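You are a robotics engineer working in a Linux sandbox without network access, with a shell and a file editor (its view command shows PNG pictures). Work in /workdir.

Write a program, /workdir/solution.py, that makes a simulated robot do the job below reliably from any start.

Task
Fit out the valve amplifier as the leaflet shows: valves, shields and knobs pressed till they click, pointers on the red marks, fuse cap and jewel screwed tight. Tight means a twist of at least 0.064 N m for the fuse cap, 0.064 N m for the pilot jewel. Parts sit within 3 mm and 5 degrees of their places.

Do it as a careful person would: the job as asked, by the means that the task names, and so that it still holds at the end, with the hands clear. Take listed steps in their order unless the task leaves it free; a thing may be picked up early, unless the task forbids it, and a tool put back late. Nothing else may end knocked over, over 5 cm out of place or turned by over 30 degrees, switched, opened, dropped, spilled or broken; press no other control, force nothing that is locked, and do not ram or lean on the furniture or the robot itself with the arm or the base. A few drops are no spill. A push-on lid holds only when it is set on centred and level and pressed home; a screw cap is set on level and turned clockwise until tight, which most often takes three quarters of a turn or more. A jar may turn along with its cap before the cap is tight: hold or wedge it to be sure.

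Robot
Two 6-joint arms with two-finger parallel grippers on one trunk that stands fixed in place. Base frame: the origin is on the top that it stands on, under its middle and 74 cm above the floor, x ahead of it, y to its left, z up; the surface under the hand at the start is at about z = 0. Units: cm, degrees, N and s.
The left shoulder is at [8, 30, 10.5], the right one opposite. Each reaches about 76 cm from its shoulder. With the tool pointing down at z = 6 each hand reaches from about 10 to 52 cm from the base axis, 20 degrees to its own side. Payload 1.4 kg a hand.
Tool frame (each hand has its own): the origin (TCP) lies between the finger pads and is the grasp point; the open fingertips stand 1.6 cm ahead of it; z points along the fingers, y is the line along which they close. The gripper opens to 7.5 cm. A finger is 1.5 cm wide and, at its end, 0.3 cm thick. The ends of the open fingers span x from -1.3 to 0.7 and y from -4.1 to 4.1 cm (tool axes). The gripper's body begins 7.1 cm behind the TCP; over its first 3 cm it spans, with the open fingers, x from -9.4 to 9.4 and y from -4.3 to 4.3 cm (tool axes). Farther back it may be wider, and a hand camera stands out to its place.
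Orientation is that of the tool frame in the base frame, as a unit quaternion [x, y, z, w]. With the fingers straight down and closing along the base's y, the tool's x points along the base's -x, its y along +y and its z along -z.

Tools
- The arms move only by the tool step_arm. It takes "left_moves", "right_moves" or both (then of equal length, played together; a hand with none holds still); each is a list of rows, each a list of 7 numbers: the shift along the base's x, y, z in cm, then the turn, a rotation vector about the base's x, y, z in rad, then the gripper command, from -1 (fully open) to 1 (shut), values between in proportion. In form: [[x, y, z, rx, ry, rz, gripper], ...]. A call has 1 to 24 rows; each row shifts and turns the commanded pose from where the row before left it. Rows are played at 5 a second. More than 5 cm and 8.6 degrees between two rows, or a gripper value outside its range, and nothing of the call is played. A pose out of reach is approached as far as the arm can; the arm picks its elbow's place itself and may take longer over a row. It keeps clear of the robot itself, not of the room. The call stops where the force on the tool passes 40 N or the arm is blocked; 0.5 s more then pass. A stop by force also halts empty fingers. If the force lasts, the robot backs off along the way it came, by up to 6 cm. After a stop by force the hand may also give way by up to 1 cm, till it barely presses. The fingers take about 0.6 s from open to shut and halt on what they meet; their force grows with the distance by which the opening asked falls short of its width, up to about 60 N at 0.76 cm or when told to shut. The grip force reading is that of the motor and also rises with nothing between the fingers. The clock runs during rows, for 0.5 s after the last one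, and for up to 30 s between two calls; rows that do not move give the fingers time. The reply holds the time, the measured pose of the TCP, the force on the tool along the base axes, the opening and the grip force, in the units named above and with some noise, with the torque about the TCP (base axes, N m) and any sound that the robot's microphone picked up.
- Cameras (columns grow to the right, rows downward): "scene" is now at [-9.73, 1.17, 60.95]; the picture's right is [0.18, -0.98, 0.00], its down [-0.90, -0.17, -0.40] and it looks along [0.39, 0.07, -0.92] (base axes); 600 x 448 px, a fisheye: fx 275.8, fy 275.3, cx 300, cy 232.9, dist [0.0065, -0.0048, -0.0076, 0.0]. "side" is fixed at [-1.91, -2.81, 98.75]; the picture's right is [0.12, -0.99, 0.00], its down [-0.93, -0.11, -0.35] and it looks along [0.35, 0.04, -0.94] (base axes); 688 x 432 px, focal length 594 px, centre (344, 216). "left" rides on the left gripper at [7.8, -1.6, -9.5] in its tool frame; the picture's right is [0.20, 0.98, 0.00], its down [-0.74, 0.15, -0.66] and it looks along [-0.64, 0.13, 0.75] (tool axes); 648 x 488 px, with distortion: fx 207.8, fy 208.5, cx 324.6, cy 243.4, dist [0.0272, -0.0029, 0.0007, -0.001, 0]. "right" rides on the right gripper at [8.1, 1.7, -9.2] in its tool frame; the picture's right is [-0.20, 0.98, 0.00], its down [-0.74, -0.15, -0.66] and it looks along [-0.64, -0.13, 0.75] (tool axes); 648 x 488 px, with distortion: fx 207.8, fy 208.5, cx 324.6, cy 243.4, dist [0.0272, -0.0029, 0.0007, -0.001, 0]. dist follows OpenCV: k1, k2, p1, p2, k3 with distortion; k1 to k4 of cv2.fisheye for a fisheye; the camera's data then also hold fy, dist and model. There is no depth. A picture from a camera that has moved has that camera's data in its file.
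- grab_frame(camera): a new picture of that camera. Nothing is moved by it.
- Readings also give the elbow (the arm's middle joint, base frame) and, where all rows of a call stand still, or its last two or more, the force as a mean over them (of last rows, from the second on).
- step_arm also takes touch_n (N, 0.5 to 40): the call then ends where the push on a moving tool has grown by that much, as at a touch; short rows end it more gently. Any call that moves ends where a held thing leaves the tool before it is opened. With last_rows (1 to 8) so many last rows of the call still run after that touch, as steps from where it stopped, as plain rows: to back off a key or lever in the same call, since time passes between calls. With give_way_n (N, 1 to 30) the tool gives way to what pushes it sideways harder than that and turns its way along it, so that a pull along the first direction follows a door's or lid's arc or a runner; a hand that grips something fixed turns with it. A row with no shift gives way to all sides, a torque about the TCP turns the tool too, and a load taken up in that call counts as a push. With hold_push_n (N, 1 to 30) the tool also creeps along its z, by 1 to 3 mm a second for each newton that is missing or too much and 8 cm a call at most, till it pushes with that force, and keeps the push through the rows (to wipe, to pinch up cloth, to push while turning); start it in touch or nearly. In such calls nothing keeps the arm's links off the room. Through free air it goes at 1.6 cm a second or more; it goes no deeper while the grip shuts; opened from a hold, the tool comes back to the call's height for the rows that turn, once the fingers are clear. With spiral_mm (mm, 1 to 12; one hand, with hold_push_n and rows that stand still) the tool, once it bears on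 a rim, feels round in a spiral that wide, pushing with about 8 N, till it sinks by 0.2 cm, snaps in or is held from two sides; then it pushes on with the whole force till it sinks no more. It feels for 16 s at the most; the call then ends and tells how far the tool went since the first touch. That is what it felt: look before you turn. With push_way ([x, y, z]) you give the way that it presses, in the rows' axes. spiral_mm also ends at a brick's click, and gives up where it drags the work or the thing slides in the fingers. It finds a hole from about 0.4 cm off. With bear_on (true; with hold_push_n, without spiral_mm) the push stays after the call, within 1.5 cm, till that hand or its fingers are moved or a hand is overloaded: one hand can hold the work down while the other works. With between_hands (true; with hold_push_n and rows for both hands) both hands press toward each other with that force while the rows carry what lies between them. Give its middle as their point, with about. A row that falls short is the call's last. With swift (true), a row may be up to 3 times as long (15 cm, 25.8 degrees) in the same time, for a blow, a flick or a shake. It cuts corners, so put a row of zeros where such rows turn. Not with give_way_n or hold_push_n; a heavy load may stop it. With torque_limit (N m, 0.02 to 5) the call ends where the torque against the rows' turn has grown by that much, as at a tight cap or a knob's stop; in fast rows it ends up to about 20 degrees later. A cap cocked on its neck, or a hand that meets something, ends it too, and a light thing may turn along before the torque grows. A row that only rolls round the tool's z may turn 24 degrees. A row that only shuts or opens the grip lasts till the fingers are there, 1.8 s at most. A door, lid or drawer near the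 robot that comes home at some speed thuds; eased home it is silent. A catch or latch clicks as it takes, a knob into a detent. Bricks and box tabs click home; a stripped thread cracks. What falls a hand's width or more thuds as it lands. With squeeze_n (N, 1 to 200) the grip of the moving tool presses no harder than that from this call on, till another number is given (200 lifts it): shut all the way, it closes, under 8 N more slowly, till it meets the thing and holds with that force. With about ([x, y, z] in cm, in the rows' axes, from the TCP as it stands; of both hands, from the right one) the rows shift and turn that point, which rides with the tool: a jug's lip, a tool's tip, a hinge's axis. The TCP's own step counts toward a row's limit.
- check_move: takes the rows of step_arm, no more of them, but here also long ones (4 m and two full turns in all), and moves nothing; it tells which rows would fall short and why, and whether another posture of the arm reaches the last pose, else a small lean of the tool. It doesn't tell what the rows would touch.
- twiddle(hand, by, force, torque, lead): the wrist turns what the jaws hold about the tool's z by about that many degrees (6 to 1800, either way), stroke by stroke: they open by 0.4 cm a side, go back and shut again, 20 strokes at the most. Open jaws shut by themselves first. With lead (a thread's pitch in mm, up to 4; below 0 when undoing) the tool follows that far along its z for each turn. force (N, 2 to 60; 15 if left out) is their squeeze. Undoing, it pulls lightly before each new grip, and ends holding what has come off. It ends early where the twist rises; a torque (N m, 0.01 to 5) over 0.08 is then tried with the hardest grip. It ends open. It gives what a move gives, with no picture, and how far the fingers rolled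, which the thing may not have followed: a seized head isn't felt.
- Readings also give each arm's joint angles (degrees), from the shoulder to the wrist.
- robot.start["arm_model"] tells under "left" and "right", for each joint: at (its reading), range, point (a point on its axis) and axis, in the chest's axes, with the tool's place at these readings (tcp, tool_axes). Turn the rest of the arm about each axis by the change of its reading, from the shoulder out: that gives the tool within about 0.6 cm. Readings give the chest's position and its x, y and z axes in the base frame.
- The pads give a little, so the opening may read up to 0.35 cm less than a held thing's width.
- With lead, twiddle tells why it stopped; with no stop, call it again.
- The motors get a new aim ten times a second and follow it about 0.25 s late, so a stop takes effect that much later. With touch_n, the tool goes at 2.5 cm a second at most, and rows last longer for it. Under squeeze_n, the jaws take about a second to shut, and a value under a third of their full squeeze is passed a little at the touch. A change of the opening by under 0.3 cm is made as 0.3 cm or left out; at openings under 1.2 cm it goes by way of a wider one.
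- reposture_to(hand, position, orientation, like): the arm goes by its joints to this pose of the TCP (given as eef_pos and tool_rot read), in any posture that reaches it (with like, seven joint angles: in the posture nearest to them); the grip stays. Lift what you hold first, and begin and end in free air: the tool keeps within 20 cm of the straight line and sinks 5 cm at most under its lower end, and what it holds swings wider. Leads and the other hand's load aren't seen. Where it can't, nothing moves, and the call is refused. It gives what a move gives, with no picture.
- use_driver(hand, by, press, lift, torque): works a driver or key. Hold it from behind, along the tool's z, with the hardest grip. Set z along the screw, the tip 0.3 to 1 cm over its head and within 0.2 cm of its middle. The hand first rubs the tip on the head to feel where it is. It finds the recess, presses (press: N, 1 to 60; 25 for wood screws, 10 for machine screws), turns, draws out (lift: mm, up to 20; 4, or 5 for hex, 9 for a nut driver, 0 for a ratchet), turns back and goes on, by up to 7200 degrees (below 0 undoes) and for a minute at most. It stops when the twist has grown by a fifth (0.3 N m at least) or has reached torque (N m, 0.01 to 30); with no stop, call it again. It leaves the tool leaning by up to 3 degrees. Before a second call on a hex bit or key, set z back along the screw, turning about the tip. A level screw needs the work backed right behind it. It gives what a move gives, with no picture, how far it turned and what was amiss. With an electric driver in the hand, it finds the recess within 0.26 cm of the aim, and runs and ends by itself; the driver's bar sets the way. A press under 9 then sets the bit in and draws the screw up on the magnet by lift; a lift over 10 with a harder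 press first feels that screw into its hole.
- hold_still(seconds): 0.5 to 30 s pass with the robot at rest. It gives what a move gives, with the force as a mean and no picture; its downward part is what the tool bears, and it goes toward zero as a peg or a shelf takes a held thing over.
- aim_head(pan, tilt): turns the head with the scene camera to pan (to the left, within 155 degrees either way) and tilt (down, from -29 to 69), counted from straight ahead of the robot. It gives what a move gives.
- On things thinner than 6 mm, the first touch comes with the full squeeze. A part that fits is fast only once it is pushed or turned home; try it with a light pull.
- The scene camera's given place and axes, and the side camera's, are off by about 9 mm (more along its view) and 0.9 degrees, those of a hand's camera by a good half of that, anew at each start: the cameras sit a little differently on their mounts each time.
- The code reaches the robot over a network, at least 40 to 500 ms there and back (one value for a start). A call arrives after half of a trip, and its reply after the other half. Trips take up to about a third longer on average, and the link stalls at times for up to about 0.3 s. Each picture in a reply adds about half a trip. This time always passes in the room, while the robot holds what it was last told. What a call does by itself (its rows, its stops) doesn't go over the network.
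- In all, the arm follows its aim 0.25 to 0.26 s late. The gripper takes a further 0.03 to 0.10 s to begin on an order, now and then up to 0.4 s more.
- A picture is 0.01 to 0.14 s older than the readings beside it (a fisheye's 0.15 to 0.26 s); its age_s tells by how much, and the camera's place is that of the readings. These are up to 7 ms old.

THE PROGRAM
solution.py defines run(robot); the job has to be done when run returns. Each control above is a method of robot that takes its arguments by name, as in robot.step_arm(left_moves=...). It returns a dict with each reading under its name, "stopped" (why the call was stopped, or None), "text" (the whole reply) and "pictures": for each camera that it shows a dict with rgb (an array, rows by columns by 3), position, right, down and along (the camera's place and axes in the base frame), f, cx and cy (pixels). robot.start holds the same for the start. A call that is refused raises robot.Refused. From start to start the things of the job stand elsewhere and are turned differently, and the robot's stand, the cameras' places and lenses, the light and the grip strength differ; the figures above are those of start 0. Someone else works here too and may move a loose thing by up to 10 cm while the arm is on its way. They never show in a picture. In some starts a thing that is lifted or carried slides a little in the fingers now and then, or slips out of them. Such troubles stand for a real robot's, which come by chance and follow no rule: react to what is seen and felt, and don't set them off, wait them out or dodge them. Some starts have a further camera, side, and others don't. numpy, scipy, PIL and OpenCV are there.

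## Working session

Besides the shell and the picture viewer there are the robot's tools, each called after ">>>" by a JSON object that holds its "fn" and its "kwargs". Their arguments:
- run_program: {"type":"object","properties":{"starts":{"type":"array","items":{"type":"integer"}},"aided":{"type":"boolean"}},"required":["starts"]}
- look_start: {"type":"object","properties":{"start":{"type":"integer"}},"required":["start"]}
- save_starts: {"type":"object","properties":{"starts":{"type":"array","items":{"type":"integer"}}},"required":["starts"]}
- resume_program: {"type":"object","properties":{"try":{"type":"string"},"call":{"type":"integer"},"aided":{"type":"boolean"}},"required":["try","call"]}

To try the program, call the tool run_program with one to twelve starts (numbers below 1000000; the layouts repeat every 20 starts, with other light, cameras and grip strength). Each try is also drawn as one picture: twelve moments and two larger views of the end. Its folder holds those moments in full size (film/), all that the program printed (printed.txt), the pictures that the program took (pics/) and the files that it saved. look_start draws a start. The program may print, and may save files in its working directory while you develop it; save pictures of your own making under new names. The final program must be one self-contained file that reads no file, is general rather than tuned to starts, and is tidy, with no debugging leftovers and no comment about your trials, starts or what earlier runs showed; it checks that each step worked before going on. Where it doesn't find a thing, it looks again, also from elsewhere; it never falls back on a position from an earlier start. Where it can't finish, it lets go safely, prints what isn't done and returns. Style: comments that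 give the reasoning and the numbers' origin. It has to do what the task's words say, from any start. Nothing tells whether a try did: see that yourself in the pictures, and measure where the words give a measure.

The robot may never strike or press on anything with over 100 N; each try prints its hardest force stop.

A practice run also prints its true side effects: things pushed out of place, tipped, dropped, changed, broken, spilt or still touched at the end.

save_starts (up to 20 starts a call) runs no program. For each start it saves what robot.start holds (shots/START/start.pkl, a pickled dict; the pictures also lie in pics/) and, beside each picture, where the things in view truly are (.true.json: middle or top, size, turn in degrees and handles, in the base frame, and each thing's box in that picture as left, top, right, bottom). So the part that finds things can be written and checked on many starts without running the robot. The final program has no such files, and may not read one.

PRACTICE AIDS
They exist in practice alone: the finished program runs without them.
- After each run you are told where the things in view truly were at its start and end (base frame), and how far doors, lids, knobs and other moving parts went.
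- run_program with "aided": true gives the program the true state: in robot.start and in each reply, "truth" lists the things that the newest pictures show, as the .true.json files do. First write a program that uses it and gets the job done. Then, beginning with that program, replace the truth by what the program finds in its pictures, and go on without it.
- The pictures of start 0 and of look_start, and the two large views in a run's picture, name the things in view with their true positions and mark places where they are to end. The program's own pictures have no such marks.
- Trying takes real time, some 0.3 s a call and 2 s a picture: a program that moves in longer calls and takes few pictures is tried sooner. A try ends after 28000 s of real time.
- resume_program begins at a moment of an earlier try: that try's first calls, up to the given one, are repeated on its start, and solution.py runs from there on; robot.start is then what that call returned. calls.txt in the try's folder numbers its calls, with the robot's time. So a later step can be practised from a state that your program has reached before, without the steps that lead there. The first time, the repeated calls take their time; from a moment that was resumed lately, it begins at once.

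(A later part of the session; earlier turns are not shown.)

```bash
cd /workdir; cat dev/p5_job.py | sed -n 1,340p
```

```text
# ---------------------------------------------------------------------------------------------
# The job
# ---------------------------------------------------------------------------------------------

# The seats on the panel, as (x, y).
FUSE_HOLDER, PILOT = (-2.2, 12.2), (-2.2, -12.2)
OCTALS, NOVALS, SHAFTS = ([(x, y) for y in ROWS_Y] for x in (4.8, -0.4, -5.3))
# The leaflet's steps in their order. The red marks lie toward +x from the shafts.
STEPS = ([(RECTIFIER, OCTALS[0])] + [(POWER, seat) for seat in OCTALS[1:]]
         + [(kind, seat) for kind in (PREAMP, SHIELD) for seat in NOVALS]
         + [(FUSE, FUSE_HOLDER), (CAP, FUSE_HOLDER), (JEWEL, PILOT)]
         + [(KNOB, seat) for seat in SHAFTS])
SCREWED = (CAP, JEWEL)
THREAD, THREAD_TURN = 0.2, 720  # they sink that far in that many degrees: the pitch is 1 mm
# Radius and height of what stands on the bare panel.
FITTINGS = {FUSE_HOLDER: (1.05, 1.7), PILOT: (1.05, 1.4), **dict.fromkeys(OCTALS, (1.8, 1.2)),
            **dict.fromkeys(NOVALS, (1.25, 0.8)), **dict.fromkeys(SHAFTS, (0.5, 1.35))}
BARE_PANEL = [np.array([-6.5, y, 0]) for y in (-12.5, -9.5, 9.5, 12.5)]  # room to set a part down
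TALLEST = POWER.ground + POWER.length + 0.2  # no loose part reaches higher

# Poses of the left hand for looking, as (place, tilt, heading); the right one's are mirrored.
PANEL_STANDS = [([-2, 9, 9.5], 15, 0), ([-2, 4, 8], 10, -60), ([-2, 4, 8], 10, 35),
                ([-5, 2, 7], 28, -25), ([-1, 2, 6], 15, -20)]
SURVEY_STANDS = [([-2, 19, 8], 28, 25), ([-3, 27, 8], 15, 0), ([0, 34, 8], 22, -25)]
SEARCH_STANDS = [([5, 25, 9], 20, 20), ([-5, 36, 9], 10, 30)]

# How a part may have moved between the pads: forward, up its axis, and swung about them (rad).
SLIPS = np.array(list(itertools.product(np.arange(-9, 10) / 10, np.arange(-22, 9) / 10,
                                        np.radians(np.arange(-15, 16, 3)))))
# The edge score that a slip has to win by: a grasp is good to about 2 mm and 2 degrees, but a real
# slide may be of any length.
SLIP_TOLL = np.minimum(SLIPS ** 2 @ [0.3, 0.3, 10], 0.1 + 0.3 * np.abs(SLIPS[:, 2]))


def seat_under(place):
    return next((seat for seat in FITTINGS if np.linalg.norm(place[:2] - seat) < 1), None)


def spacing(part, other):
    """The level distance between two parts."""
    return np.linalg.norm(part.frame[:2, 3] - other.frame[:2, 3])


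class Job:
    def __init__(self, robot):
        self.robot, start = robot, robot.start
        arms = {side: Arm(start, side) for side in ("left", "right")}
        seats = {side: inverse(read_pose(start, side)) @ View(start["pictures"][side]).given
                 for side in arms}
        self.calibration, self.obstacles = Calibration(arms, seats), Obstacles()
        self.obstacles.posts = {seat: (*seat, *size) for seat, size in FITTINGS.items()}
        self.hands = [Hand(robot, side, self.calibration, self.obstacles) for side in arms]
        self.hands[0].other, self.hands[1].other = self.hands[::-1]
        self.steps = list(STEPS)  # those that are left
        self.loose = []    # the parts that have been found and aren't fitted yet
        self.doubted = []  # finds that a close look or a grasp didn't bear out
        self.spots = []    # where parts stood on the bare mat: known to be level ground
        self.seen_by = {}  # for each kind, the hand on whose side it waits
        self.turned = dict.fromkeys(SCREWED, 0.0)  # degrees by which they have been screwed in

    def hand_at(self, y):
        return self.hands[int(y < 0)]

    # ----- getting to know the bench -----

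    def find_chassis(self):
        """Roughly, by the head camera: anywhere that both arms can work on it.

        Two thirds of its edges have to show: the table's or the leaflet's can stand in for half.
        """
        grid = level_grid((18, 46), (-18, 18), PANEL_HEIGHT, 2)
        frames = np.vstack([upright(grid, degrees) for degrees in range(-15, 16, 3)])
        for pan, tilt in ((0, 60), (15, 50), (-15, 50)):
            self.robot.aim_head(pan=pan, tilt=tilt)
            view = View(self.robot.grab_frame(camera="scene")["pictures"]["scene"])
            agreed = CHASSIS.evidence(view, frames, hide_nothing, 1.5)[0]
            if agreed.max() > 0.65 * CHASSIS.size:
                found = frames[agreed.argmax()]
                self.calibration.set_chassis(*found[:2, 3], heading_of(found), spread=2.0)
                return
        raise Failed("the amplifier isn't in sight")

    def calibrate(self, hand):
        """Looks at the panel from postures like those of the work; from high up till it is read."""
        views = []
        for (x, y, z), tilt, heading in PANEL_STANDS:
            z = z if any(view.marks for view in views) else 9.5
            with contextlib.suppress(Failed):  # three of the five will do
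                hand.travel(hand.aimed([x, y, z], tilt, heading))
                views.append(hand.look())
        if sum(view.marks > 10 for view in views) < 3:
            raise Failed(f"the {hand.side} camera can't read the panel")
        self.calibration.learn_fingertips(hand.side, views)

    def survey(self, hand, missing=None):
        """Finds the loose parts on this hand's side of the chassis anew.

        It searches the mat. For a missing kind it looks from other places too, and searches the
        table round the mat as well, unless that kind can't stand by itself.
        """
        for part in [part for part in self.loose if part.frame[1, 3] * hand.sign > 16]:
            self.forget(part)
        self.obstacles.posts[hand.side] = (0, 30 * hand.sign, 13, TALLEST)  # whatever stands there
        hand.opening, views = WIDE_OPEN, []
        for stand in SURVEY_STANDS + (SEARCH_STANDS if missing else []):
            hand.travel(hand.aimed(*stand))
            views.append(hand.look())
        del self.obstacles.posts[hand.side]
        needed = dict.fromkeys(kind for kind, _ in self.steps)
        areas = [(kind, (-11, 14), 39, kind.ground) for kind in needed if kind is not missing]
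        if missing:  # a shield is tall enough to fall over when it is moved
            kinds = [missing] + [FALLEN] * (missing is SHIELD)
            levels = [missing.ground] + [TABLE_Z] * (not missing.racked)
            areas += [(kind, (-17, 17), 45, z) for kind in kinds for z in levels]
        finds = []
        for kind, ahead, aside, z in areas:
            grid = level_grid(ahead, sorted([17 * hand.sign, aside * hand.sign]), z, 4)
            hide = self.hiding(kind, grid[0, 0], list(self.obstacles.posts))
            finds += find_parts(views, kind, grid, hide)
        self.adopt(finds)
        self.seen_by.update({find.kind: hand for find in finds if find in self.loose})

    def adopt(self, finds):
        """Keeps the best finds, one for each place and no more of a kind than are still needed.

        The small fuse also fits pieces of the bigger parts, so these choose first. Each try that
        has failed at a place costs a find there a little: a stray one then drops out, while a true
        one that was only hidden gets another go.
        """
        for find, part in itertools.product(finds, self.doubted):
            find.score -= 0.08 * (part.kind is find.kind and spacing(find, part) < 1.5)
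        for find in sorted(finds, key=lambda find: (find.kind is FUSE, -find.score)):
            reach = find.kind.becomes.radius + 0.3
            taken = any(spacing(find, part) < reach + part.kind.becomes.radius
                        for part in self.loose)
            if find.score > find.kind.least_score and not taken:
                self.stand(find, find.frame)
                same = [part for part in self.loose if part.serves_as(find.kind)]
                if len(same) > sum(find.serves_as(kind) for kind, _ in self.steps):
                    self.forget(min(same, key=lambda part: part.score))

    def stand(self, part, frame):
        """Notes that a loose part stands there."""
        part.frame = frame
        if part not in self.loose:
            self.loose.append(part)
        radius = 1.9 if part.kind is KNOB else part.kind.radius  # out to the pointer's tip
        self.obstacles.posts[part] = (*frame[:2, 3], radius, frame[2, 3] + part.kind.length)

    def forget(self, part):
        """Notes that a part no longer stands loose; gives the post that it was."""
        self.loose.remove(part)
        return self.obstacles.posts.pop(part)

    def prepare(self):
        for hand in self.hands:  # straight up first: the fingers may begin between the valves
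            stations = [hand.joints] + [hand.lifted(hand.joints, height, 0) for height in (2, 5)]
            hand.move(hand.path_through([joints for joints in stations if joints is not None]))
            self.obstacles.posts[hand.side] = (0, 30 * hand.sign, 18, TALLEST)  # until the survey
        self.find_chassis()
        for hand in self.hands:
            self.calibrate(hand)
            self.survey(hand)

    # ----- choosing postures -----

    def jaw_gap(self, hand, kind, tools, ground, skip):
        """The gap round the open jaws at these poses; the fingertips may come near the ground."""
        points = hand_points(kind.opening())
        ground = max(ground, RACK_Z if kind.racked else MAT_Z)
        least = np.where(points[:, 2] > -0.5, ground + 1.2, -np.inf)
        points = np.array([carry(tool, points) for tool in tools])
        points[..., 2] = np.maximum(points[..., 2], least)
        return hand.gap(points.reshape(-1, 3), skip)

    def best_heading(self, hand, kind, held, foot, heights, skip, headings=None):
        """A merit and the heading at which the hand best brings a part's foot to these heights.

        It takes 3 mm round the open jaws and 3 degrees of room in the joints, for the arm's lag.
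        Beyond that a cm of gap counts as 30 degrees of room, as 150 of turn from straight out, or
        as a free view of the part's upper half; at a seat the other hand has that view.
        """
        outward, options = hand.outward(foot), []
        jaws = inverse(held)[:3, 1]
        twist = np.degrees(np.arctan2(-jaws[0], jaws[1]))  # the hand's heading on the part
        for heading in outward - twist + np.arange(-90, 91, 10) if headings is None else headings:
            tools = [standing(foot, z, heading) @ inverse(held) for z in heights]
            gap = self.jaw_gap(hand, kind, tools, min(heights), skip)
            if gap > 0.3:
                merit = min(gap, 1.2) - abs(wrap(heading + twist - outward)) / 150
                options.append((merit, heading, tools))
        best, upper = (-np.inf, None), np.split(kind.hull(), 2)[1] + [*foot[:2], heights[0]]
        for merit, heading, tools in sorted(options, key=lambda option: -option[0]):
            if merit + 0.5 <= best[0]:  # no room in the joints can make up for it
                break
            room = min(hand.arm.room(hand.joints_for(tool)) for tool in tools)
            eye = (tools[-1] @ self.calibration.seat(hand.side))[:3, 3]
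            hidden = 0 if seat_under(foot) else self.obstacles.hide(upper, eye, skip).mean()
            merit += min(room, 15) / 30 - hidden
            if room > 3 and merit > best[0]:
                best = (merit, heading)
        return best

    def heading_to_set(self, hand, kind, held, seat):
        """A merit and the part's heading in its seat; only a knob's is given, by its red mark."""
        heights, headings = (kind.home, kind.rim + 2.2), [0] if kind is KNOB else None
        return self.best_heading(hand, kind, held, np.r_[seat, 0], heights, [seat], headings)

    def spot_to_park(self, hand, part, kind, held):
        """A merit, and a pose to set the part down at from where a fresh grip can take it."""
        after, best = kind.becomes, (-np.inf, None)
        fresh = inverse(after.grip(-15 if after is FALLEN else 25))
        for spot in [] if kind.racked else BARE_PANEL + self.spots:
            if self.obstacles.gap(spot + after.hull() + UP * 2, [part]) < 1.5:
                continue
            heights, turns = spot[2] + np.array([0, 2]), hand.outward(spot) + np.arange(-90, 91, 15)
            for headings in turns[:, None] if after.twists else [None]:  # it binds both grips
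                where = (spot, heights, [part], headings)
                again = self.best_heading(hand, after, fresh, *where)[0]
                if again > best[0]:
                    merit, heading = self.best_heading(hand, kind, held, *where)
                    if min(merit, again) > best[0]:
                        best = (min(merit, again), standing(spot, spot[2], heading))
        return best

    def plan(self, part, seat):
        """How best to take a part: hand, kind of grip, tilt, twist and the part's heading.

        A grip with which it can be fitted comes first; failing that, one with which it can be
        parked where it is easier to get at; failing that, None. A steep grip is the surer one.
        """
        kind, foot, best = part.kind, part.frame[:3, 3], (-np.inf, None)
        hands = [hand for hand in self.hands if foot[1] * hand.sign > -16]
        where = (foot, foot[2] + np.array([0, 3]), [seat_under(foot)],
                 [heading_of(part.frame)] if kind.twists else None)
        ways = [] if kind is FALLEN else [(False, kind, range(0, 50, 5))]
        ways += [(True, kind, range(-30, 55, 5))]
        ways += [(True, way, range(-20, 35, 10)) for way in (SKIRT, BY_SIDE, BY_ENDS)
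                 if way.becomes is kind]
        post = self.obstacles.posts.pop(part)
        for parking, way, tilts in ways:
            grips = itertools.product(hands, sorted(tilts, key=abs), way.twists or [0])
            for hand, tilt, twist in grips:
                held, toll = inverse(way.grip(tilt, twist)), abs(tilt) / 80
                merit, heading = self.best_heading(hand, way, held, *where)
                if merit - toll > best[0]:
                    onward = (self.spot_to_park(hand, part, way, held @ way.foot()) if parking
                              else self.heading_to_set(hand, way, held, seat))
                    if min(merit, onward[0]) - toll > best[0]:
                        best = (min(merit, onward[0]) - toll, (hand, way, tilt, twist, heading))
            if best[1]:
                break
        self.obstacles.posts[part] = post
        return best[1]

    def screwing_arc(self, hand, kind, seat):
        """The least tilt that leaves the hand a stroke of 60 degrees, and the stroke's headings."""
        headings = hand.outward([*seat, 0]) + np.arange(75, -76, -7.5)  # clockwise
        for tilt in (10, 15, 20, 25, 30, 35):
            tools = [standing(seat, kind.home, heading) @ kind.grip(tilt) for heading in headings]
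            free = [self.jaw_gap(hand, kind, [tool], 0, [seat]) > 0.8
                    and hand.arm.room(hand.joints_for(tool)) > 4 for tool in tools]
            arcs = [headings[first:first + 9] for first in range(len(headings) - 8)
                    if all(free[first:first + 9])]
            if arcs:
                return tilt, arcs[len(arcs) // 2]
        raise Failed(f"there is no room to turn the {kind.name}")

    # ----- seeing a part from close by -----

    def hiding(self, kind, place, skip=()):
        """A test for the points of a part there that its socket, other things or fingers hide."""
        seat, floor = seat_under(place), RACK_Z if kind.racked else -np.inf
        if seat and kind.radius < FITTINGS[seat][0]:
            floor = FITTINGS[seat][1]

        def hide(points, view):
            eye = view.frame[:3, 3]
            hidden = (points[..., 2] < floor) | self.obstacles.hide(points, eye, [seat, *skip])
            for tool, width in view.fingers:
                hidden |= behind_fingers(points, eye, tool, width)
            return hidden
        return hide

    def sight(self, views, part, reach, depths=(0,)):
        """The pose of a standing part within `reach` cm of where it should be, and its score."""
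        kind, (x, y, z) = part.kind, part.frame[:3, 3]
        shape, hide = kind.at_rest, self.hiding(kind, part.frame[:3, 3], [part])
        grid = np.array([level_grid((x - reach, x + reach), (y - reach, y + reach), z + depth, 10)
                         for depth in depths])
        turns = heading_of(part.frame) + (np.arange(-18, 19, 6) if kind.twists else np.zeros(1))
        frames = np.vstack([upright(grid, degrees) for degrees in turns])
        found = frames[shape.score(views, frames, hide, 1.0).argmax()]
        cover = np.diag([0.4, 0.4, 0.15, 0.01, 0.01, 0.1 if kind.twists else 0.001]) ** 2
        found = shape.fit(views, found, cover, hide)
        score = shape.score(views, found[None], hide)[0]
        return standing(found[:2, 3], found[2, 3], heading_of(found)), score

    def shows(self, view, part):
        """Whether the view should show enough of a part to judge by: 30 % of its edges."""
        hide = self.hiding(part.kind, part.frame[:3, 3], [part])
        return part.kind.at_rest.outline(view, part.frame[None], hide)[-1].mean() > 0.3

    def has_left(self, view, part):
        """Whether a part that the view should show plainly isn't at its place.

        A false alarm costs a survey, so its score has to be as low as half that of a poor find.
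        """
        (x, y, z), shape = part.frame[:3, 3], part.kind.at_rest
        grid = level_grid((x - 0.7, x + 0.7), (y - 0.7, y + 0.7), z, 7)
        hide = self.hiding(part.kind, part.frame[:3, 3], [part])
        agreed, shown = shape.evidence(view, upright(grid, heading_of(part.frame)), hide, 1.0)
        return shown.min() > 0.3 * shape.size and (agreed / shown).max() < 0.23

    def watch(self, holder, tools, seat, tried):
        """Brings the other hand's camera to where it sees the held part best; gives that place.

        Best is unhidden, square to the holder's own camera, near, and away from the places `tried`.
        The watcher's fingers point 40 degrees past the part, so they hide neither it nor the print.
        """
        watcher, frame = holder.other, tools[0] @ holder.held
        target, shape = frame[:3, 3] * [1, 1, 0], holder.part.kind.shape
        own_eye = (tools[0] @ self.calibration.seat(holder.side))[:3, 3] * [1, 1, 0]
        places = itertools.product(range(20, 111, 15), range(19, 36, 4), range(11, 21, 3))
        options = []
        for bearing, distance, height in places:
            way = yaw(-watcher.sign * bearing)[:, 0]
            eye = target - way * distance + UP * height
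            points = carry(frame, shape.edges(carry(inverse(frame), [eye]))[0][0])
            hidden = self.obstacles.hide(points, eye, [seat])
            hidden |= behind_fingers(points, eye, tools[0], holder.width)
            merit = (0.5 * abs(np.cross(way, unit(target - own_eye))[2]) - hidden.mean()
                     - np.hypot(distance, height) / 50
                     - sum(np.exp(-np.linalg.norm(eye - other) / 6) for other in tried))
            axes = pointing(30, -watcher.sign * (bearing - 40))
            goal = pose(eye - axes @ self.calibration.seat(watcher.side)[:3, 3], axes)
            options.append((merit, eye, goal))
        watcher.opening = 1.5
        postures = [holder.joints] + [holder.need_joints(tool) for tool in tools]
        for _, eye, goal in sorted(options, key=lambda option: -option[0]):
```

```bash
cd /workdir; cat dev/p5_job.py | sed -n 340,670p
```

```text
        for _, eye, goal in sorted(options, key=lambda option: -option[0]):
            if watcher.gap(carry(goal, hand_points(watcher.opening))) > 2:
                joints = watcher.joints_for(goal)
                if (watcher.arm.room(joints) > 3
                        and all(watcher.apart(joints, others) > 3 for others in postures)
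                        and (path := watcher.way_to(joints))):
                    watcher.move(path)
                    return eye
        raise Failed(f"the {watcher.side} hand finds no place to watch from")

    def measure(self, hand, seat):
        """Where the held part's foot truly is, by both cameras; corrects the pose it is held in.

        The pads fix it across the jaws; along them it may have slid or swung. Edges behind it can
        feign that in one pair of pictures, so the scores add up from look to look, the older ones
        fading. An edge point in sight costs 0.15, so that hiding behind a finger gains nothing.
        """
        kind, views = hand.part.kind, [hand.other.look(), hand.look()]
        tool, hide = hand.true(), self.hiding(kind, np.array(seat))
        start, pads, across = tool @ hand.grasped, carry(tool, [0, 0, kind.ahead]), tool[:3, 1]
        slopes = np.array([[*start[:3, 0], 0, 0, 0], [*start[:3, 2], 0, 0, 0],
                           [*np.cross(across, start[:3, 3] - pads), *across]])
        frames = np.array([nudged(start, step) for step in SLIPS @ slopes])
        agreed, shown = sum(kind.shape.evidence(view, frames, hide, 0.8) for view in views)
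        scores = (agreed - 0.15 * shown) / (2 * kind.shape.size) - SLIP_TOLL
        hand.belief = 0.7 * hand.belief + scores
        # The fine fit may add half a step of SLIPS, and the error of the cameras' own places.
        cover = (slopes.T @ np.diag([0.12, 0.12, 0.025]) ** 2 @ slopes
                 + np.diag([0.12] * 3 + [0.012] * 3) ** 2)
        found = kind.shape.fit(views, frames[hand.belief.argmax()], cover, hide)
        hand.held = inverse(tool) @ found
        return found[:3, 3]

    # ----- handling -----

    def search_for(self, kind):
        """The loose parts of a kind; while none is known, the hands look for them by turns."""
        hands = sorted(self.hands, key=lambda hand: hand is not self.seen_by.get(kind)) * 2
        while not (parts := [part for part in self.loose if part.serves_as(kind)]):
            if not hands:
                self.doubted.clear()  # the next search gives them another chance
                raise Failed(f"no {kind.name} is in sight")
            self.survey(hands.pop(0), kind)
        return parts

    def take(self, kind, seat):
        """Picks up a part of this kind; gives the hand that holds it."""
        for attempt in range(5):
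            # The inner ones first: they are in the way of the others.
            for part in sorted(self.search_for(kind), key=lambda part: abs(part.frame[1, 3])):
                if plan := self.plan(part, seat):
                    if self.grasp(part, *plan, wary=attempt == 0):
                        return plan[0]
                    break
            else:  # what bars the way may not be there, nor may the part
                if attempt > 0:
                    self.doubted.append(part)
                self.survey(self.hand_at(part.frame[1, 3]))
        raise Failed(f"the {kind.name} couldn't be picked up")

    def is_as_known(self, hand, part, reach, wary):
        """Whether a look from close by shows the part within `reach` cm; notes its exact place.

        Someone may have moved it, or (which a `wary` hand checks) a neighbour into the hand's way.
        Where known things hide nearly all of it, the earlier looks have to do.
        """
        view = hand.look()
        found, score = self.sight([view], part, reach)
        if score > 0.32:  # less than a find needs, since it is known what to expect where
            self.stand(part, found)
        elif self.shows(view, part):
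            self.forget(part)
            return False
        near = [other for other in self.loose if other is not part and spacing(part, other) < 16]
        return not (wary and any(self.has_left(view, other) for other in near))

    def grasp(self, part, hand, kind, tilt, twist, heading, wary):
        """Looks at the part from just above it, takes it and lifts it; False if it wasn't taken."""
        over = kind.length - kind.tips  # that much higher, the fingertips are level with its top
        part.frame = standing(part.frame[:2, 3], part.frame[2, 3], heading)

        def tool(rise=0):
            return hand.leaned(raised(part.frame, rise) @ kind.grip(tilt, twist))

        hand.opening = kind.opening()
        hand.travel(tool(over + 2.2))
        if known := self.is_as_known(hand, part, 1.5, wary):
            hand.settle(tool(over + 0.6), 0.12)
            known = self.is_as_known(hand, part, 0.4, wary)
        if known:
            hand.slide(tool())
            hand.grip(0, kind.squeeze)
        if not known or not hand.holds(kind):
            hand.grip(kind.opening())
            hand.slide(tool(over + 2.2))
            self.doubted.append(part)
            self.survey(hand)
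            return False
        hand.part, part.kind = part, kind
        hand.held = inverse(hand.true()) @ part.frame @ kind.foot()
        hand.held[1, 3] = 0  # the jaws have centred it
        hand.grasped = hand.held
        self.forget(part)
        x, y, z = place = part.frame[:3, 3]
        if z < RACK_Z and kind.racked:
            self.obstacles.posts[x, y] = (x, y, 3, RACK_Z)  # its piece of the rack
        elif z < RACK_Z and kind.shape is not FALLEN.shape:
            self.spots.append(place)
        hand.slide(tool(kind.rim + 1.5 if seat_under(place) else 3))
        return True

    def let_go(self, hand, frame):
        """Opens the jaws and lifts them off the part, which then counts as standing at `frame`."""
        part, tool = hand.part, hand.true()
        hand.part = hand.held = None
        hand.grip(part.kind.opening())
        part.kind = part.kind.becomes
        self.stand(part, frame)
        above = hand.leaned(raised(tool, part.kind.length - part.kind.tips + 1.4))
        try:
            hand.slide(above)
        except Failed:  # the robot takes a brushing finger for a hold, and stops where that ends
            hand.slide(above)

    def set_down(self, hand, spot):
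        """Stands the held part there. It aims 5 mm too deep, so that it is down for certain."""
        def tool(rise):
            return raised(spot, rise) @ inverse(hand.held)

        hand.travel(tool(3.5))
        hand.settle(tool(2 if hand.part.kind.racked else 0.8), 0.15)
        hand.slide(tool(-0.5), 0.3)
        self.let_go(hand, spot)

    def set_on(self, hand, seat, heading):
        """Lowers the held part into its seat as far as it goes without a push.

        It is centred to a millimetre just over the rim. The sockets' chamfers take up the rest; the
        threads and the shafts have less play than that, so on their rim the robot feels its way in.
        """
        kind = hand.part.kind

        def tool(z):
            return standing(seat, z, heading) @ inverse(hand.held)

        def miss():
            hand.look()
            foot = (hand.true() @ hand.held)[:3, 3]
            return np.linalg.norm(foot[:2] - seat), foot[2] - kind.entered

        hand.travel(tool(kind.rim + 2.2))
        eyes = []
        for _ in range(3):
            hand.belief = 0  # a touch on the seat may have moved the part
            eyes.append(self.watch(hand, [tool(kind.rim + 1.2), tool(kind.entered)], seat, eyes))
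            hand.settle(tool(kind.rim + 1.2), 0.15, tries=2)
            self.measure(hand, seat)
            for _ in range(4):
                hand.settle(tool(kind.rim + 0.3), 0.06)
                if np.linalg.norm(self.measure(hand, seat)[:2] - seat) < 0.1:
                    break
            hand.slide(tool(kind.entered - 0.8), 0.4)  # the soft arm makes a few newtons of that
            aside, above = miss()
            if aside < 0.3 and 0 < above < 1.3:
                hand.feel_in()
                aside, above = miss()
            if aside < 0.25 and above < 0:
                return
            hand.slide(tool(kind.rim + 1.2))
        raise Failed(f"the {kind.name} doesn't go into its seat")

    def press_home(self, hand, seat, heading):
        """Pushes harder step by step until the click, then eases off; push fits take up to 45 N."""
        kind = hand.part.kind

        def tool(z=None):
            z = (hand.true() @ hand.held)[2, 3] if z is None else z
            return standing(seat, z, heading) @ inverse(hand.held)

        for newtons in range(8, 48, 3):
            if hand.clicks or not hand.press(tool(), [newtons - 1.5, newtons]):
                break
        if not hand.stopped:
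            hand.press(tool(), np.linspace(newtons - 3, 0, 4)[1:])
        if not hand.clicks:
            hand.slide(tool(kind.rim + 1.2))
            raise Failed(f"the {kind.name} doesn't click")

    def tighten(self, kind, seat):
        """Screws the part in about its own axis, in strokes of 60 degrees.

        A stroke ends where the torque has grown by 0.1 N m, half as much again as the 0.064 that is
        asked; the pads slip at about 0.2, which spares the thread. The part is tight when two
        strokes running end so near the thread's end. Before that it is the fingertips that catch
        on the base, so the next grip is a millimetre higher.
        """
        hand = self.hand_at(seat[1])
        hand.other.step_back()
        tilt, headings = self.screwing_arc(hand, kind, seat)
        over = kind.length - kind.tips

        def tool(heading, rise):
            return standing(seat, kind.home + THREAD + rise, heading) @ kind.grip(tilt)

        hand.opening = kind.opening()
        hand.travel(tool(headings[-1], over + 2))
        hand.look()
        hand.settle(tool(headings[-1], over + 0.6), 0.1)
        hand.look()
        hand.slide(tool(headings[-1], 0.4))  # the hand sinks that much once its joints turn back
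        stops, tight = 0, False
        for _ in range(24):
            beyond = self.turned[kind] - THREAD_TURN
            early = beyond < -120
            stroke = [hand.need_joints(tool(heading, 0.1 * stops * early)) for heading in headings]
            hand.arrive(stroke[::-1] + stroke[:1], 0.12, 3)
            # If it turns on and on, the pads slip and need a harder squeeze.
            hand.grip(0, kind.squeeze + float(np.clip((beyond - 120) / 20, 0, 30)))
            gripped, before = hand.holds(kind), heading_of(hand.read)
            if gripped:
                stops = 0 if hand.play_joints(stroke[1:], torque_limit=0.1) else stops + 1
                self.turned[kind] += wrap(before - heading_of(hand.read))
            hand.grip(kind.opening())
            tight = gripped and not early and stops >= 2
            if tight or not gripped or stops >= 4:
                break
        hand.slide(hand.leaned(raised(hand.true(), over + 1.5)))
        if not tight:
            raise Failed(f"the {kind.name} doesn't screw tight")

    # ----- one step of the leaflet -----

    def fetch(self, kind, seat):
        """The hand that holds a part for this seat, and the part's heading there.

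        A part that can't get there in its first grip is set down and taken anew, by either hand.
        """
        for _ in range(4):
            hand = next((hand for hand in self.hands if hand.part), None) or self.take(kind, seat)
            heading = self.heading_to_set(hand, kind, hand.held, seat)[1]
            if heading is not None and hand.part.kind is kind:
                return hand, heading
            spot = self.spot_to_park(hand, hand.part, hand.part.kind, hand.held)[1]
            self.set_down(hand, hand.part.frame if spot is None else spot)
        raise Failed(f"the {kind.name} can't be brought to its seat")

    def fit(self, kind, seat):
        """One go at a step. A part that isn't right stays a loose one, to be taken off again."""
        hand, heading = self.fetch(kind, seat)
        part, pushed = hand.part, kind not in (FUSE, *SCREWED)
        hand.clicks = 0
        self.set_on(hand, seat, heading)
        if pushed:
            self.press_home(hand, seat, heading)
        self.let_go(hand, standing(seat, kind.home + THREAD * (kind in SCREWED), 0))
        found, score = self.sight([hand.other.look(), hand.look()], part, 0.3, (0, 0.3, 0.6))
        if kind is KNOB and abs(heading_of(found)) > 3.5:  # 5 degrees, less the cameras' error
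            self.stand(part, found)
            raise Failed("the pointer isn't on its red mark")
        if not pushed and score < 0.15:  # no click tells of these, and little of the fuse shows
            self.forget(part)
            raise Failed(f"the {kind.name} hasn't stayed in its seat")
        self.obstacles.posts[seat] = self.forget(part)

    # ----- the whole -----

    def recover(self):
        """Brings the hands up into free air after a mishap."""
        for hand in self.hands:
            with contextlib.suppress(Failed):
                if hand.has_lost_part():
                    hand.part = hand.held = None
                    hand.grip(1.5)
                higher = hand.lifted(hand.joints, 3, 0)
                if hand.true()[2, 3] < 6 and higher is not None:
                    hand.move(hand.path_through([hand.joints, higher]))

    def insist(self, action, *arguments):
        """Has up to four goes at an action."""
        for goes_left in (3, 2, 1, 0):
            try:
                return action(*arguments)
            except Failed as trouble:
                if not goes_left:
                    raise
                print(f"Trying again: {trouble}.")
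                self.recover()

    def work(self):
        self.insist(self.prepare)
        while self.steps:
            kind, seat = self.steps[0]
            self.insist(self.fit, kind, seat)
            if kind in SCREWED:
                self.insist(self.tighten, kind, seat)
            del self.steps[0]

    def put_away(self, hand):
        """Sets the held part back where it came from, or else down on any free spot."""
        try:
            self.set_down(hand, hand.part.frame)
        except Failed:
            self.recover()
            if hand.part:
                spot = self.spot_to_park(hand, hand.part, hand.part.kind, hand.held)[1]
                self.set_down(hand, hand.part.frame if spot is None else spot)

    def withdraw(self):
        """Lets go of what a hand still holds and takes both hands away from the amplifier."""
        self.recover()
        for hand in sorted(self.hands, key=lambda hand: hand.part is None):
            with contextlib.suppress(Failed):
                if hand.part:
                    self.put_away(hand)
                if self.calibration.located():  # else there is no telling where the way is clear
                    hand.step_back()


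def run(robot):
    job = Job(robot)
    try:
        job.work()
    except (Failed, robot.Refused) as trouble:
        print(f"Giving up: {trouble}.")
    job.withdraw()
    undone = ", ".join(kind.name for kind, _ in job.steps)
    print(f"Not done: {undone}." if undone else "All parts are fitted.")
```

```bash
cd /workdir; ls runs/023_start68 | head; tail -n 90 runs/023_start68/out.txt | cut -c1-260; cat dev/dbg.py
```

```text
calls.txt
film
film.png
log.pkl
out.txt
pics
printed.txt
solution.py
 1172     settle x1 [ 0.09 -0.07  0.11] lead [ 0.04  0.67  0.11 -0.25  0.27  0.17]
 1177  grasp right 25 -48  [ -5.72 -27.46  -5.4 ]
 1180    sight 586 marks [0] score 0.74 at [ -5.63 -27.51  -5.47] moved [ 0.09 -0.06 -0.07] tilt 0.0 yaw -50.3 | err [-0.   -0.06 -0.05] tilt 0 yaw -50.0
 1183     settle x1 [ 0.06 -0.02  0.05] lead [ 0.04  0.67  0.11 -0.25  0.27  0.17]
 1183    sight 588 marks [0] score 0.71 at [ -5.61 -27.51  -5.49] moved [ 0.02  0.   -0.02] tilt 0.0 yaw -50.7 | err [ 0.02 -0.06 -0.07] tilt 0 yaw -50.0
 1188  grasped True 591 0.86
 1202     settle x1 [-0.04 -0.08  0.24] lead [ 0.04  0.67  0.11 -0.25  0.27  0.17]
 1202    measure 597 marks [17, 39] score [ 0.75  0.3  -0.1   0.    0.  ] at [-5.42  5.71  2.78] moved [-0.1  -0.01  0.09] tilt 0.3 yaw 0.2 | err [-0.02  0.01  0.  ] tilt 1 yaw 0.0
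 1209     settle x2 [ 0.02 -0.04 -0.03] lead [ 0.23  0.73  0.27 -0.33  0.3   0.56]
 1209    measure 601 marks [15, 36] score [ 0.74  0.3  -0.1   0.    0.  ] at [-5.31  5.77  1.59] moved [-0.01  0.   -0.01] tilt 0.7 yaw 0.1 | err [-0.11 -0.03  0.01] tilt 1 yaw 0.0
 1215     press 8 [-5.33  5.79  0.32] [-0.3 -3.4  8. ] 0.86 0
 1216     press 11 [-5.25  5.74  0.28] [-0.6 -2.6 11.8] 0.86 0
 1217     press 14 [-5.26  5.74  0.25] [ 0.4  0.5 17. ] 0.86 0
 1218    ! 607 step_arm ['heard: snap']
 1218     press 17 [-5.33  5.69  0.14] [ 0.2 -1.1 19. ] 0.86 1
 1219     press 0 [-5.22  5.73  0.26] [-1.4 -3.3  0.3] 0.86 1
 1222    check 612 marks [15, 36] score 0.7 at [-5.29  5.81  0.29] moved [0.01 0.01 0.01] tilt 0.0 yaw -0.8 | err [-0.09  0.01  0.01] tilt 0 yaw 0.0
 1222 == pointer knob (-5.3, 0.0) call 612 cpu 178
 1222  grasp right 25 -3  [  1.49 -27.7   -5.44]
 1231    sight 615 marks [0] score 0.75 at [  1.49 -27.77  -5.47] moved [ 0.   -0.07 -0.03] tilt 0.0 yaw -3.3 | err [-0.01  0.02 -0.05] tilt 0 yaw -3.0
 1234     settle x1 [-0.04 -0.01 -0.14] lead [ 0.23  0.73  0.27 -0.33  0.3   0.56]
 1234    sight 617 marks [0] score 0.73 at [  1.54 -27.8   -5.49] moved [ 0.04 -0.04 -0.02] tilt 0.0 yaw -4.0 | err [ 0.04 -0.02 -0.07] tilt 0 yaw -3.0
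 1239  grasped True 620 0.9
 1252     settle x2 [0.1  0.03 0.02] lead [-0.07  0.59  0.52 -0.76  0.22  0.13]
 1252    measure 627 marks [21, 34] score [0.83 0.42 0.   0.1  0.  ] at [-5.21  0.04  2.54] moved [ 0.   -0.01  0.04] tilt 0.4 yaw 0.0 | err [-0.11  0.04  0.06] tilt 0 yaw 0.0
 1260     settle x3 [ 0.    0.02 -0.09] lead [ 0.15  0.38  0.82 -0.73  0.45  0.54]
 1260    measure 632 marks [20, 32] score [0.84 0.36 0.   0.1  0.  ] at [-5.32  0.05  1.56] moved [0.01 0.   0.  ] tilt 0.5 yaw -0.3 | err [-0.02  0.05 -0.02] tilt 0 yaw 0.0
 1265     press 8 [-5.24 -0.05  0.35] [-0.4 -1.7  9.3] 0.9 0
 1266     press 11 [-5.25 -0.05  0.33] [ 0.  1. 14.] 0.9 0
 1267     press 14 [-5.26 -0.1   0.3 ] [-1.2  0.1 16.6] 0.9 0
 1268     press 17 [-5.24 -0.13  0.27] [-0.4  0.4 18.9] 0.9 0
 1269     press 20 [-5.27 -0.14  0.22] [-0.6 -1.2 21. ] 0.9 0
 1270    ! 640 step_arm ['heard: snap']
 1270     press 23 [-5.38 -0.35 -0.12] [-1.1  0.2 23.7] 0.9 1
 1272     press 0 [-5.24 -0.01  0.31] [-1.2 -2.9  3.6] 0.9 1
 1275    check 645 marks [15, 30] score 0.74 at [-5.3   0.01  0.28] moved [0.   0.01 0.  ] tilt 0.0 yaw -1.1 | err [-0.1   0.01  0.  ] tilt 0 yaw 0.0
 1275 == pointer knob (-5.3, -5.8) call 645 cpu 186
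 1275  grasp right 25 16  [ -5.62 -33.72  -5.4 ]
 1284    sight 648 marks [0] score 0.7 at [ -5.62 -33.72  -5.41] moved [ 0.    0.   -0.01] tilt 0.0 yaw 14.9 | err [ 0.08 -0.17  0.01] tilt 0 yaw 15.0
 1288     settle x2 [ 0.01 -0.02 -0.  ] lead [ 0.08  0.45  0.6  -0.68  0.39  0.4 ]
 1288    sight 651 marks [0] score 0.71 at [ -5.6  -33.65  -5.46] moved [ 0.02  0.07 -0.05] tilt 0.0 yaw 14.4 | err [ 0.09 -0.1  -0.04] tilt 0 yaw 15.0
 1290    ! 652 step_arm ["right hand out of reach, approached as far as the arm can: row 3 (row 3: the arm would meet the robot's body; short by 0.4 cm and 0.0 degrees)"]
 1291 PRINT Trying again: the right arm was stopped: out of reach, approached as far as the arm can: row 3 (row 3: the arm would meet the robot's body; short by 0.4 cm and 0.0 degrees).
 1291  recover 653 [(array([ 4.03, 19.47,  7.11]), 1.46), (array([ -6.21, -33.74,  -1.87]), 1.8)]
 1291    truth left [('pointer knob', array([-5.2 ,  0.  ,  0.28]), 0, 0), ('pointer knob', array([-5.2 ,  5.8 ,  0.28]), 0, 0), ('pointer knob', array([ -5.69, -33.55,  -5.42]), 15, 0)]
 1291    truth right [('pointer knob', array([-5.2 ,  0.  ,  0.28]), 0, 0), ('pointer knob', array([-5.2 ,  5.8 ,  0.28]), 0, 0), ('pointer knob', array([ -5.69, -33.55,  -5.42]), 15, 0)]
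 1291    truth scene [('pointer knob', array([-5.2 ,  0.  ,  0.28]), 0, 0), ('pointer knob', array([-5.2 ,  5.8 ,  0.28]), 0, 0), ('pointer knob', array([ -5.69, -33.55,  -5.42]), 15, 0)]
 1293 == pointer knob (-5.3, -5.8) call 657 cpu 188
 1293  grasp right 20 14  [ -5.6  -33.65  -5.46]
 1294    sight 659 marks [0] score 0.75 at [ -5.43 -33.65  -5.47] moved [ 0.17  0.   -0.01] tilt 0.0 yaw 5.9 | err [ 0.07 -0.03 -0.05] tilt 0 yaw 6.0
 1296    ! 660 step_arm ["right hand out of reach, approached as far as the arm can: row 4 (row 4: the arm would meet the robot's body; short by 0.5 cm and 1.0 degrees)"]
 1297 PRINT Trying again: the right arm was stopped: out of reach, approached as far as the arm can: row 4 (row 4: the arm would meet the robot's body; short by 0.5 cm and 1.0 degrees).
 1297  recover 661 [(array([ 4.02, 19.47,  7.1 ]), 1.46), (array([ -5.89, -33.96,   0.35]), 1.8)]
 1297    truth left [('pointer knob', array([-5.2 ,  0.  ,  0.28]), 0, 0), ('pointer knob', array([-5.2 ,  5.8 ,  0.28]), 0, 0), ('pointer knob', array([ -5.5 , -33.62,  -5.42]), 6, 0)]
 1297    truth right [('pointer knob', array([-5.2 ,  0.  ,  0.28]), 0, 0), ('pointer knob', array([-5.2 ,  5.8 ,  0.28]), 0, 0), ('pointer knob', array([ -5.5 , -33.62,  -5.42]), 6, 0)]
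 1297    truth scene [('pointer knob', array([-5.2 ,  0.  ,  0.28]), 0, 0), ('pointer knob', array([-5.2 ,  5.8 ,  0.28]), 0, 0), ('pointer knob', array([ -5.5 , -33.62,  -5.42]), 6, 0)]
 1299 == pointer knob (-5.3, -5.8) call 665 cpu 188
 1299  grasp right 0 6  [ -5.43 -33.65  -5.47]
 1302    sight 667 marks [0] score 0.75 at [ -5.45 -33.72  -5.48] moved [-0.01 -0.07 -0.01] tilt 0.0 yaw 5.8 | err [ 0.05 -0.1  -0.06] tilt 0 yaw 6.0
 1305     settle x1 [-0.06 -0.06 -0.17] lead [ 0.08  0.45  0.6  -0.68  0.39  0.4 ]
 1305    sight 669 marks [0] score 0.72 at [ -5.38 -33.74  -5.5 ] moved [ 0.06 -0.02 -0.02] tilt 0.0 yaw 6.4 | err [ 0.12 -0.11 -0.08] tilt 0 yaw 6.0
 1308    ! 671 step_arm ['stopped in row 1 (right hand): the force on the tool passed its limit at 40 N (the readings are from after the stop); the commanded pose is now the me']
 1310  grasped True 673 0.9
 1310  set_down 673 [  1.49 -27.7   -5.44] -3
 1316     settle x1 [-0.02 -0.07 -0.05] lead [ 0.08  0.45  0.6  -0.68  0.39  0.4 ]
 1321  grasp right 25 -3  [  1.49 -27.7   -5.44]
 1323    sight 680 marks [0] score 0.73 at [  1.43 -27.71  -5.46] moved [-0.06 -0.01 -0.02] tilt 0.0 yaw -4.3 | err [ 0.03 -0.02 -0.04] tilt 0 yaw -4.0
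 1328     settle x2 [ 0.01 -0.08 -0.01] lead [ 0.03  0.54  0.21 -0.46  0.19  0.25]
 1328    sight 683 marks [0] score 0.74 at [  1.44 -27.7   -5.49] moved [ 0.01  0.   -0.04] tilt 0.0 yaw -4.6 | err [ 0.04 -0.02 -0.07] tilt 0 yaw -4.0
 1333  grasped True 686 0.86
 1343     settle x1 [0.01 0.03 0.08] lead [ 0.03  0.54  0.21 -0.46  0.19  0.25]
 1343    measure 691 marks [18, 31] score [0.76 0.34 0.   0.1  0.  ] at [-5.26 -5.75  2.66] moved [ 0.04 -0.01  0.07] tilt 1.0 yaw -0.0 | err [-0.06  0.05 -0.02] tilt 1 yaw 0.0
 1351     settle x3 [ 0.03 -0.09 -0.2 ] lead [ 0.34  0.36  0.67 -0.65  0.55  0.48]
 1351    measure 696 marks [18, 24] score [0.78 0.31 0.   0.1  0.  ] at [-5.27 -5.88  1.43] moved [-0.01  0.   -0.  ] tilt 0.3 yaw 0.2 | err [-0.07  0.02  0.05] tilt 1 yaw 0.0
 1356     press 8 [-5.24 -5.95  0.35] [-0.6  0.3 10.9] 0.86 0
 1356     press 11 [-5.27 -5.91  0.33] [-0.1  0.  14. ] 0.86 0
 1358     press 14 [-5.3  -5.91  0.31] [-1.  -1.5 16.9] 0.86 0
 1358     press 17 [-5.25 -5.97  0.28] [-1.5 -0.8 18.9] 0.86 0
 1360     press 20 [-5.32 -6.02  0.02] [-0.4 -0.6 22.8] 0.86 0
 1360     press 23 [-5.36 -6.22 -0.14] [-0.7 -0.8 24.3] 0.86 0
 1362    ! 705 step_arm ['heard: snap']
 1362     press 26 [-5.33 -6.27 -0.29] [-1.5  1.1 29.3] 0.86 1
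 1363     press 0 [-5.26 -5.86  0.28] [-1.8 -2.7  5.5] 0.86 1
 1366    check 710 marks [18, 25] score 0.65 at [-5.29 -5.78  0.26] moved [ 0.01  0.02 -0.02] tilt 0.0 yaw -0.9 | err [-0.09  0.02 -0.02] tilt 0 yaw 0.0
 1366  recover 710 [(array([ 8.76, 10.63, 10.57]), 1.46), (array([-5.74, -5.78,  4.82]), 1.78)]
 1366    truth left 
 1366    truth right 
 1366    truth scene 
 1375 PRINT All parts are fitted.
 1375 END 716 cpu 199


import pickle, traceback, time
np.set_printoptions(precision=2,suppress=True,linewidth=200)
OUT=open('out.txt','w');LOG=[]
KINDS={'rectifier valve':RECTIFIER,'power valve':POWER,'preamp valve':PREAMP,'valve shield':SHIELD,'mains fuse':FUSE,'fuse cap':CAP,'pilot jewel':JEWEL,'pointer knob':KNOB}
NOM={'rectifier valve':[(2,24.5)],'power valve':[(8.5,24.5),(8.5,31)],'preamp valve':[(9,-23.5-5*k) for k in range(3)],'valve shield':[(1.5,-21.5-6.2*k) for k in range(3)]}
class D: clock=0;truth=None;T=None;n=0;job=None;reply=None;views=[];flex=False
def P(*a): __builtins__['print']('%5.0f'%D.clock,*a,file=OUT,flush=True) if isinstance(__builtins__,dict) else __builtins__.print('%5.0f'%D.clock,*a,file=OUT,flush=True)
def print(*a):
    import builtins;P('PRINT',*a);builtins.print(*a)
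def true_chassis(truth):
    t=truth[0];c=np.array(t['centre'][:2]);a=t['yaw']+90;num=den=0
    for t in truth[1:]:
        if t['name'] not in NOM: continue
        p=(np.array(t['centre'][:2])-c)@yaw(a)[:2,:2];n=min(map(np.array,NOM[t['name']]),key=lambda n:np.linalg.norm(n-p))
        num+=n[0]*p[1]-n[1]*p[0];den+=n@n
    return pose([*c,PANEL_HEIGHT],yaw(a+np.degrees(num/(den or 1))))
def things(truth):
    out=[]
    for t in (truth or []) if D.T is not None else []:
        if t['name'] in KINDS:
            k=KINDS[t['name']];p=carry(inverse(D.T),t['centre'])-UP*k.length/2;a=wrap(t['yaw']+90-heading_of(D.T))
            if k is KNOB: p=p-yaw(a)[:,0]*.2
            out.append((k,p,a,t['tilt']))
    return out
def nearest(kind,p):
    c=[t for t in things(D.truth) if t[0] is kind.becomes.becomes]
    return min(c,key=lambda t:np.linalg.norm(t[1]-p)) if c else None
class Spy:
    def __init__(s,r): s.r=r;s.start=r.start;s.Refused=r.Refused
    def __getattr__(s,n):
        def f(**k):
            D.n+=1
            try: r=getattr(s.r,n)(**k)
            except s.Refused as e: P('   ! refused',D.n,n,e);raise
            D.clock=r.get('clock',D.clock)
            if n=='grab_frame': D.truth=r.get('truth');D.pic=k['camera']
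            else:
                D.reply=r;LOG.append(dict(what='call',n=D.n,name=n,clock=D.clock,**{x:r.get(x) for sd in('left','right') for x in(sd+'_eef_pos',sd+'_contact_force',sd+'_moment',sd+'_gripper_width')}))
            x=[l[:150] for l in r['text'].splitlines() if not l.startswith(('left_','right_','clock','chest','head','left joints','right joints','stops so far'))]
            if x and (n!='grab_frame' or 'heard' in r['text']): P('   !',D.n,n,x)
            return r
        return f
def wrapm(cls,name):
    def deco(f):
        old=getattr(cls,name);setattr(cls,name,lambda self,*a,**k:f(old,self,*a,**k))
    return deco
@wrapm(Hand,'look')
def _(old,self):
    v=old(self);v.n=D.n;v.side=self.side;D.views=D.views[-4:]+[v]
    LOG.append(dict(what='view',n=D.n,side=self.side,given=v.given,frame=v.frame,marks=v.marks,fingers=v.fingers,truth=[(k.name,p,a,t) for k,p,a,t in things(D.truth)],posts=D.job.obstacles.table(()),clock=D.clock))
    return v
@wrapm(Hand,'arrive')
def _(old,self,path,*a,**k):
    n=D.n;old(self,path,*a,**k);P('    settle x%d'%(D.n-n),step_between(self.arm.forward(path[-1]),self.read)[:3],'lead',self.lead)
@wrapm(Hand,'press')
def _(old,h,goal,forces):
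    r=old(h,goal,forces);P('    press %.0f'%forces[-1],(h.true()@h.held)[:3,3],np.array(D.reply[h.side+'_contact_force']),h.width,h.clicks)
    if D.flex and r and round(forces[-1]) in(14,20,26,32):
        c=h.calibration;saved=c.state.copy(),c.cover.copy(),dict(c.last_seen);before=h.true();rest=np.arange(51)[c.FIRST[h.side]:][c.REST]
        c.cover[rest,rest]+=np.r_[[.7]*3,[.05]*3]**2;v=h.look();after=h.true();c.state,c.cover,c.last_seen=saved
        tip=(h.arm.forward(h.joints)@h.held)[:3,3];t=nearest(h.part.kind,(after@h.held)[:3,3])
        P('    flex',v.marks,step_between(before,after)*[1,1,1,57.3,57.3,57.3],t and t[1:])
        LOG.append(dict(what='flex',kind=h.part.kind.name,side=h.side,marks=v.marks,before=before,after=after,held=h.held,N=forces[-1],force=D.reply[h.side+'_contact_force'],Jtip=h.arm.jacobian(h.joints,tip),Jtool=h.arm.jacobian(h.joints,h.read[:3,3]),chassis=c.chassis(),clicks=h.clicks,sag=c.state[c.FIRST[h.side]:][c.SAG],truth=t and t[1:]))
    return r
def report(tag,job,views,kind,found,expected,score):
    t=nearest(kind,found[:3,3])
    P('  ',tag,D.n,'marks',[v.marks for v in views],'score',score,'at',found[:3,3],'moved',found[:3,3]-expected[:3,3],'tilt %.1f'%np.degrees(np.arccos(min(found[2,2],1))),'yaw %.1f'%heading_of(found),
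      *(('| err',found[:3,3]-t[1],'tilt',t[3],'yaw %.1f'%t[2]) if t else ()))
    LOG.append(dict(what=tag,views=[v.n for v in views],kind=kind.name,found=found,expected=expected,score=score,truth=t and t[1:],hands=[(h.side,h.true(),h.held,h.width) for h in job.hands]))
@wrapm(Job,'sight')
def _(old,self,views,part,*a):
    f,s=old(self,views,part,*a);report('sight' if len(views)==1 else 'check',self,views,part.kind,f,part.frame,round(float(s),2));return f,s
@wrapm(Job,'measure')
def _(old,self,hand,seat):
    held=hand.held;r=old(self,hand,seat);k=hand.part.kind;f=hand.true()@hand.held;hide=self.hiding(k,np.array(seat))
    report('measure',self,D.views[-2:],k,f,hand.true()@held,np.r_[[k.shape.score([v],f[None],hide)[0] for v in D.views[-2:]],SLIPS[hand.belief.argmax()]*[1,1,57.3]]);return r
@wrapm(Job,'grasp')
def _(old,self,part,hand,kind,tilt,twist,heading,wary):
    P(' grasp',hand.side,tilt,round(heading),'SPARE %d'%twist if kind.becomes is not kind else '',part.frame[:3,3]);r=old(self,part,hand,kind,tilt,twist,heading,wary);P(' grasped',r,D.n,hand.width)
    if r: LOG.append(dict(what='grasped',kind=part.kind.name,n=D.n,truth=None,hands=[(h.side,h.true(),h.held,h.width) for h in self.hands]))
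    return r
@wrapm(Job,'has_left')
def _(old,self,view,part):
    r=old(self,view,part)
    if r: t=nearest(part.kind,part.frame[:3,3]);P('  has left',view.n,part.kind.name,part.frame[:3,3],t and t[1])
    return r
@wrapm(Job,'adopt')
def _(old,self,finds):
    old(self,finds);seen={};D.views=D.views[-(5 if any(f.frame[2,3]<-6 for f in finds) else 3):]
    for l in LOG[-19:]:
        if l['what']=='view' and l['n'] in [v.n for v in D.views]:
            for t in l['truth']: seen[t[0],tuple(t[1].round())]=t
    LOG.append(dict(what='survey',views=[v.n for v in D.views],truth=list(seen.values()),finds=[(f.kind.name,f.frame,f.score,f in self.loose) for f in finds]))
    P('survey',D.n,[v.marks for v in D.views],'; '.join('%s%s %s %.2f'%('' if f in self.loose else '~',('FALLEN%d'%heading_of(f.frame) if f.kind is FALLEN else f.kind.name.replace('valve','').strip()),f.frame[:2,3].round(1),f.score) for f in sorted(finds,key=lambda f:-f.score) if f in self.loose or f.score>.42))
@wrapm(Job,'fit')
def _(old,self,kind,seat):
    P('==',kind.name,seat,'call',D.n,'cpu %.0f'%time.process_time());return old(self,kind,seat)
@wrapm(Job,'tighten')
def _(old,self,kind,seat):
    P('== tighten',D.n);n=len(LOG)
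    try: old(self,kind,seat)
    finally:
        h=self.hands[seat[1]<0];P('   mz',np.array([l[h.side+'_moment'][2] for l in LOG[n:] if l['what']=='call' and abs(l[h.side+'_gripper_width']-2)<.3][1::2]))
        if D.T is not None: h.look();t=nearest(kind,np.array([*seat,0]));P('   after',t and t[1:])
@wrapm(Job,'set_down')
def _(old,self,hand,spot):
    P(' set_down',D.n,spot[:3,3],round(heading_of(spot)));old(self,hand,spot)
@wrapm(Job,'recover')
def _(old,self):
    P(' recover',D.n,[(h.true()[:3,3],h.width) for h in self.hands])
    if D.T is not None:
        for cam in('left','right','scene'):
            self.robot.grab_frame(camera=cam);P('   truth',cam,[(k.name,p,round(a),t) for k,p,a,t in things(D.truth) if t>3 or k is self.steps[0][0]] if self.steps else '')
    old(self)
@wrapm(Job,'__init__')
def _(old,self,robot):
    if 'truth' in robot.start: D.T=true_chassis(robot.start['truth'])
    old(self,Spy(robot));D.job=self
_run=run
def run(robot):
    try: _run(robot)
    except Exception: P(traceback.format_exc());raise
    finally: P('END',D.n,'cpu %.0f'%time.process_time());pickle.dump(LOG,open('log.pkl','wb'))
```

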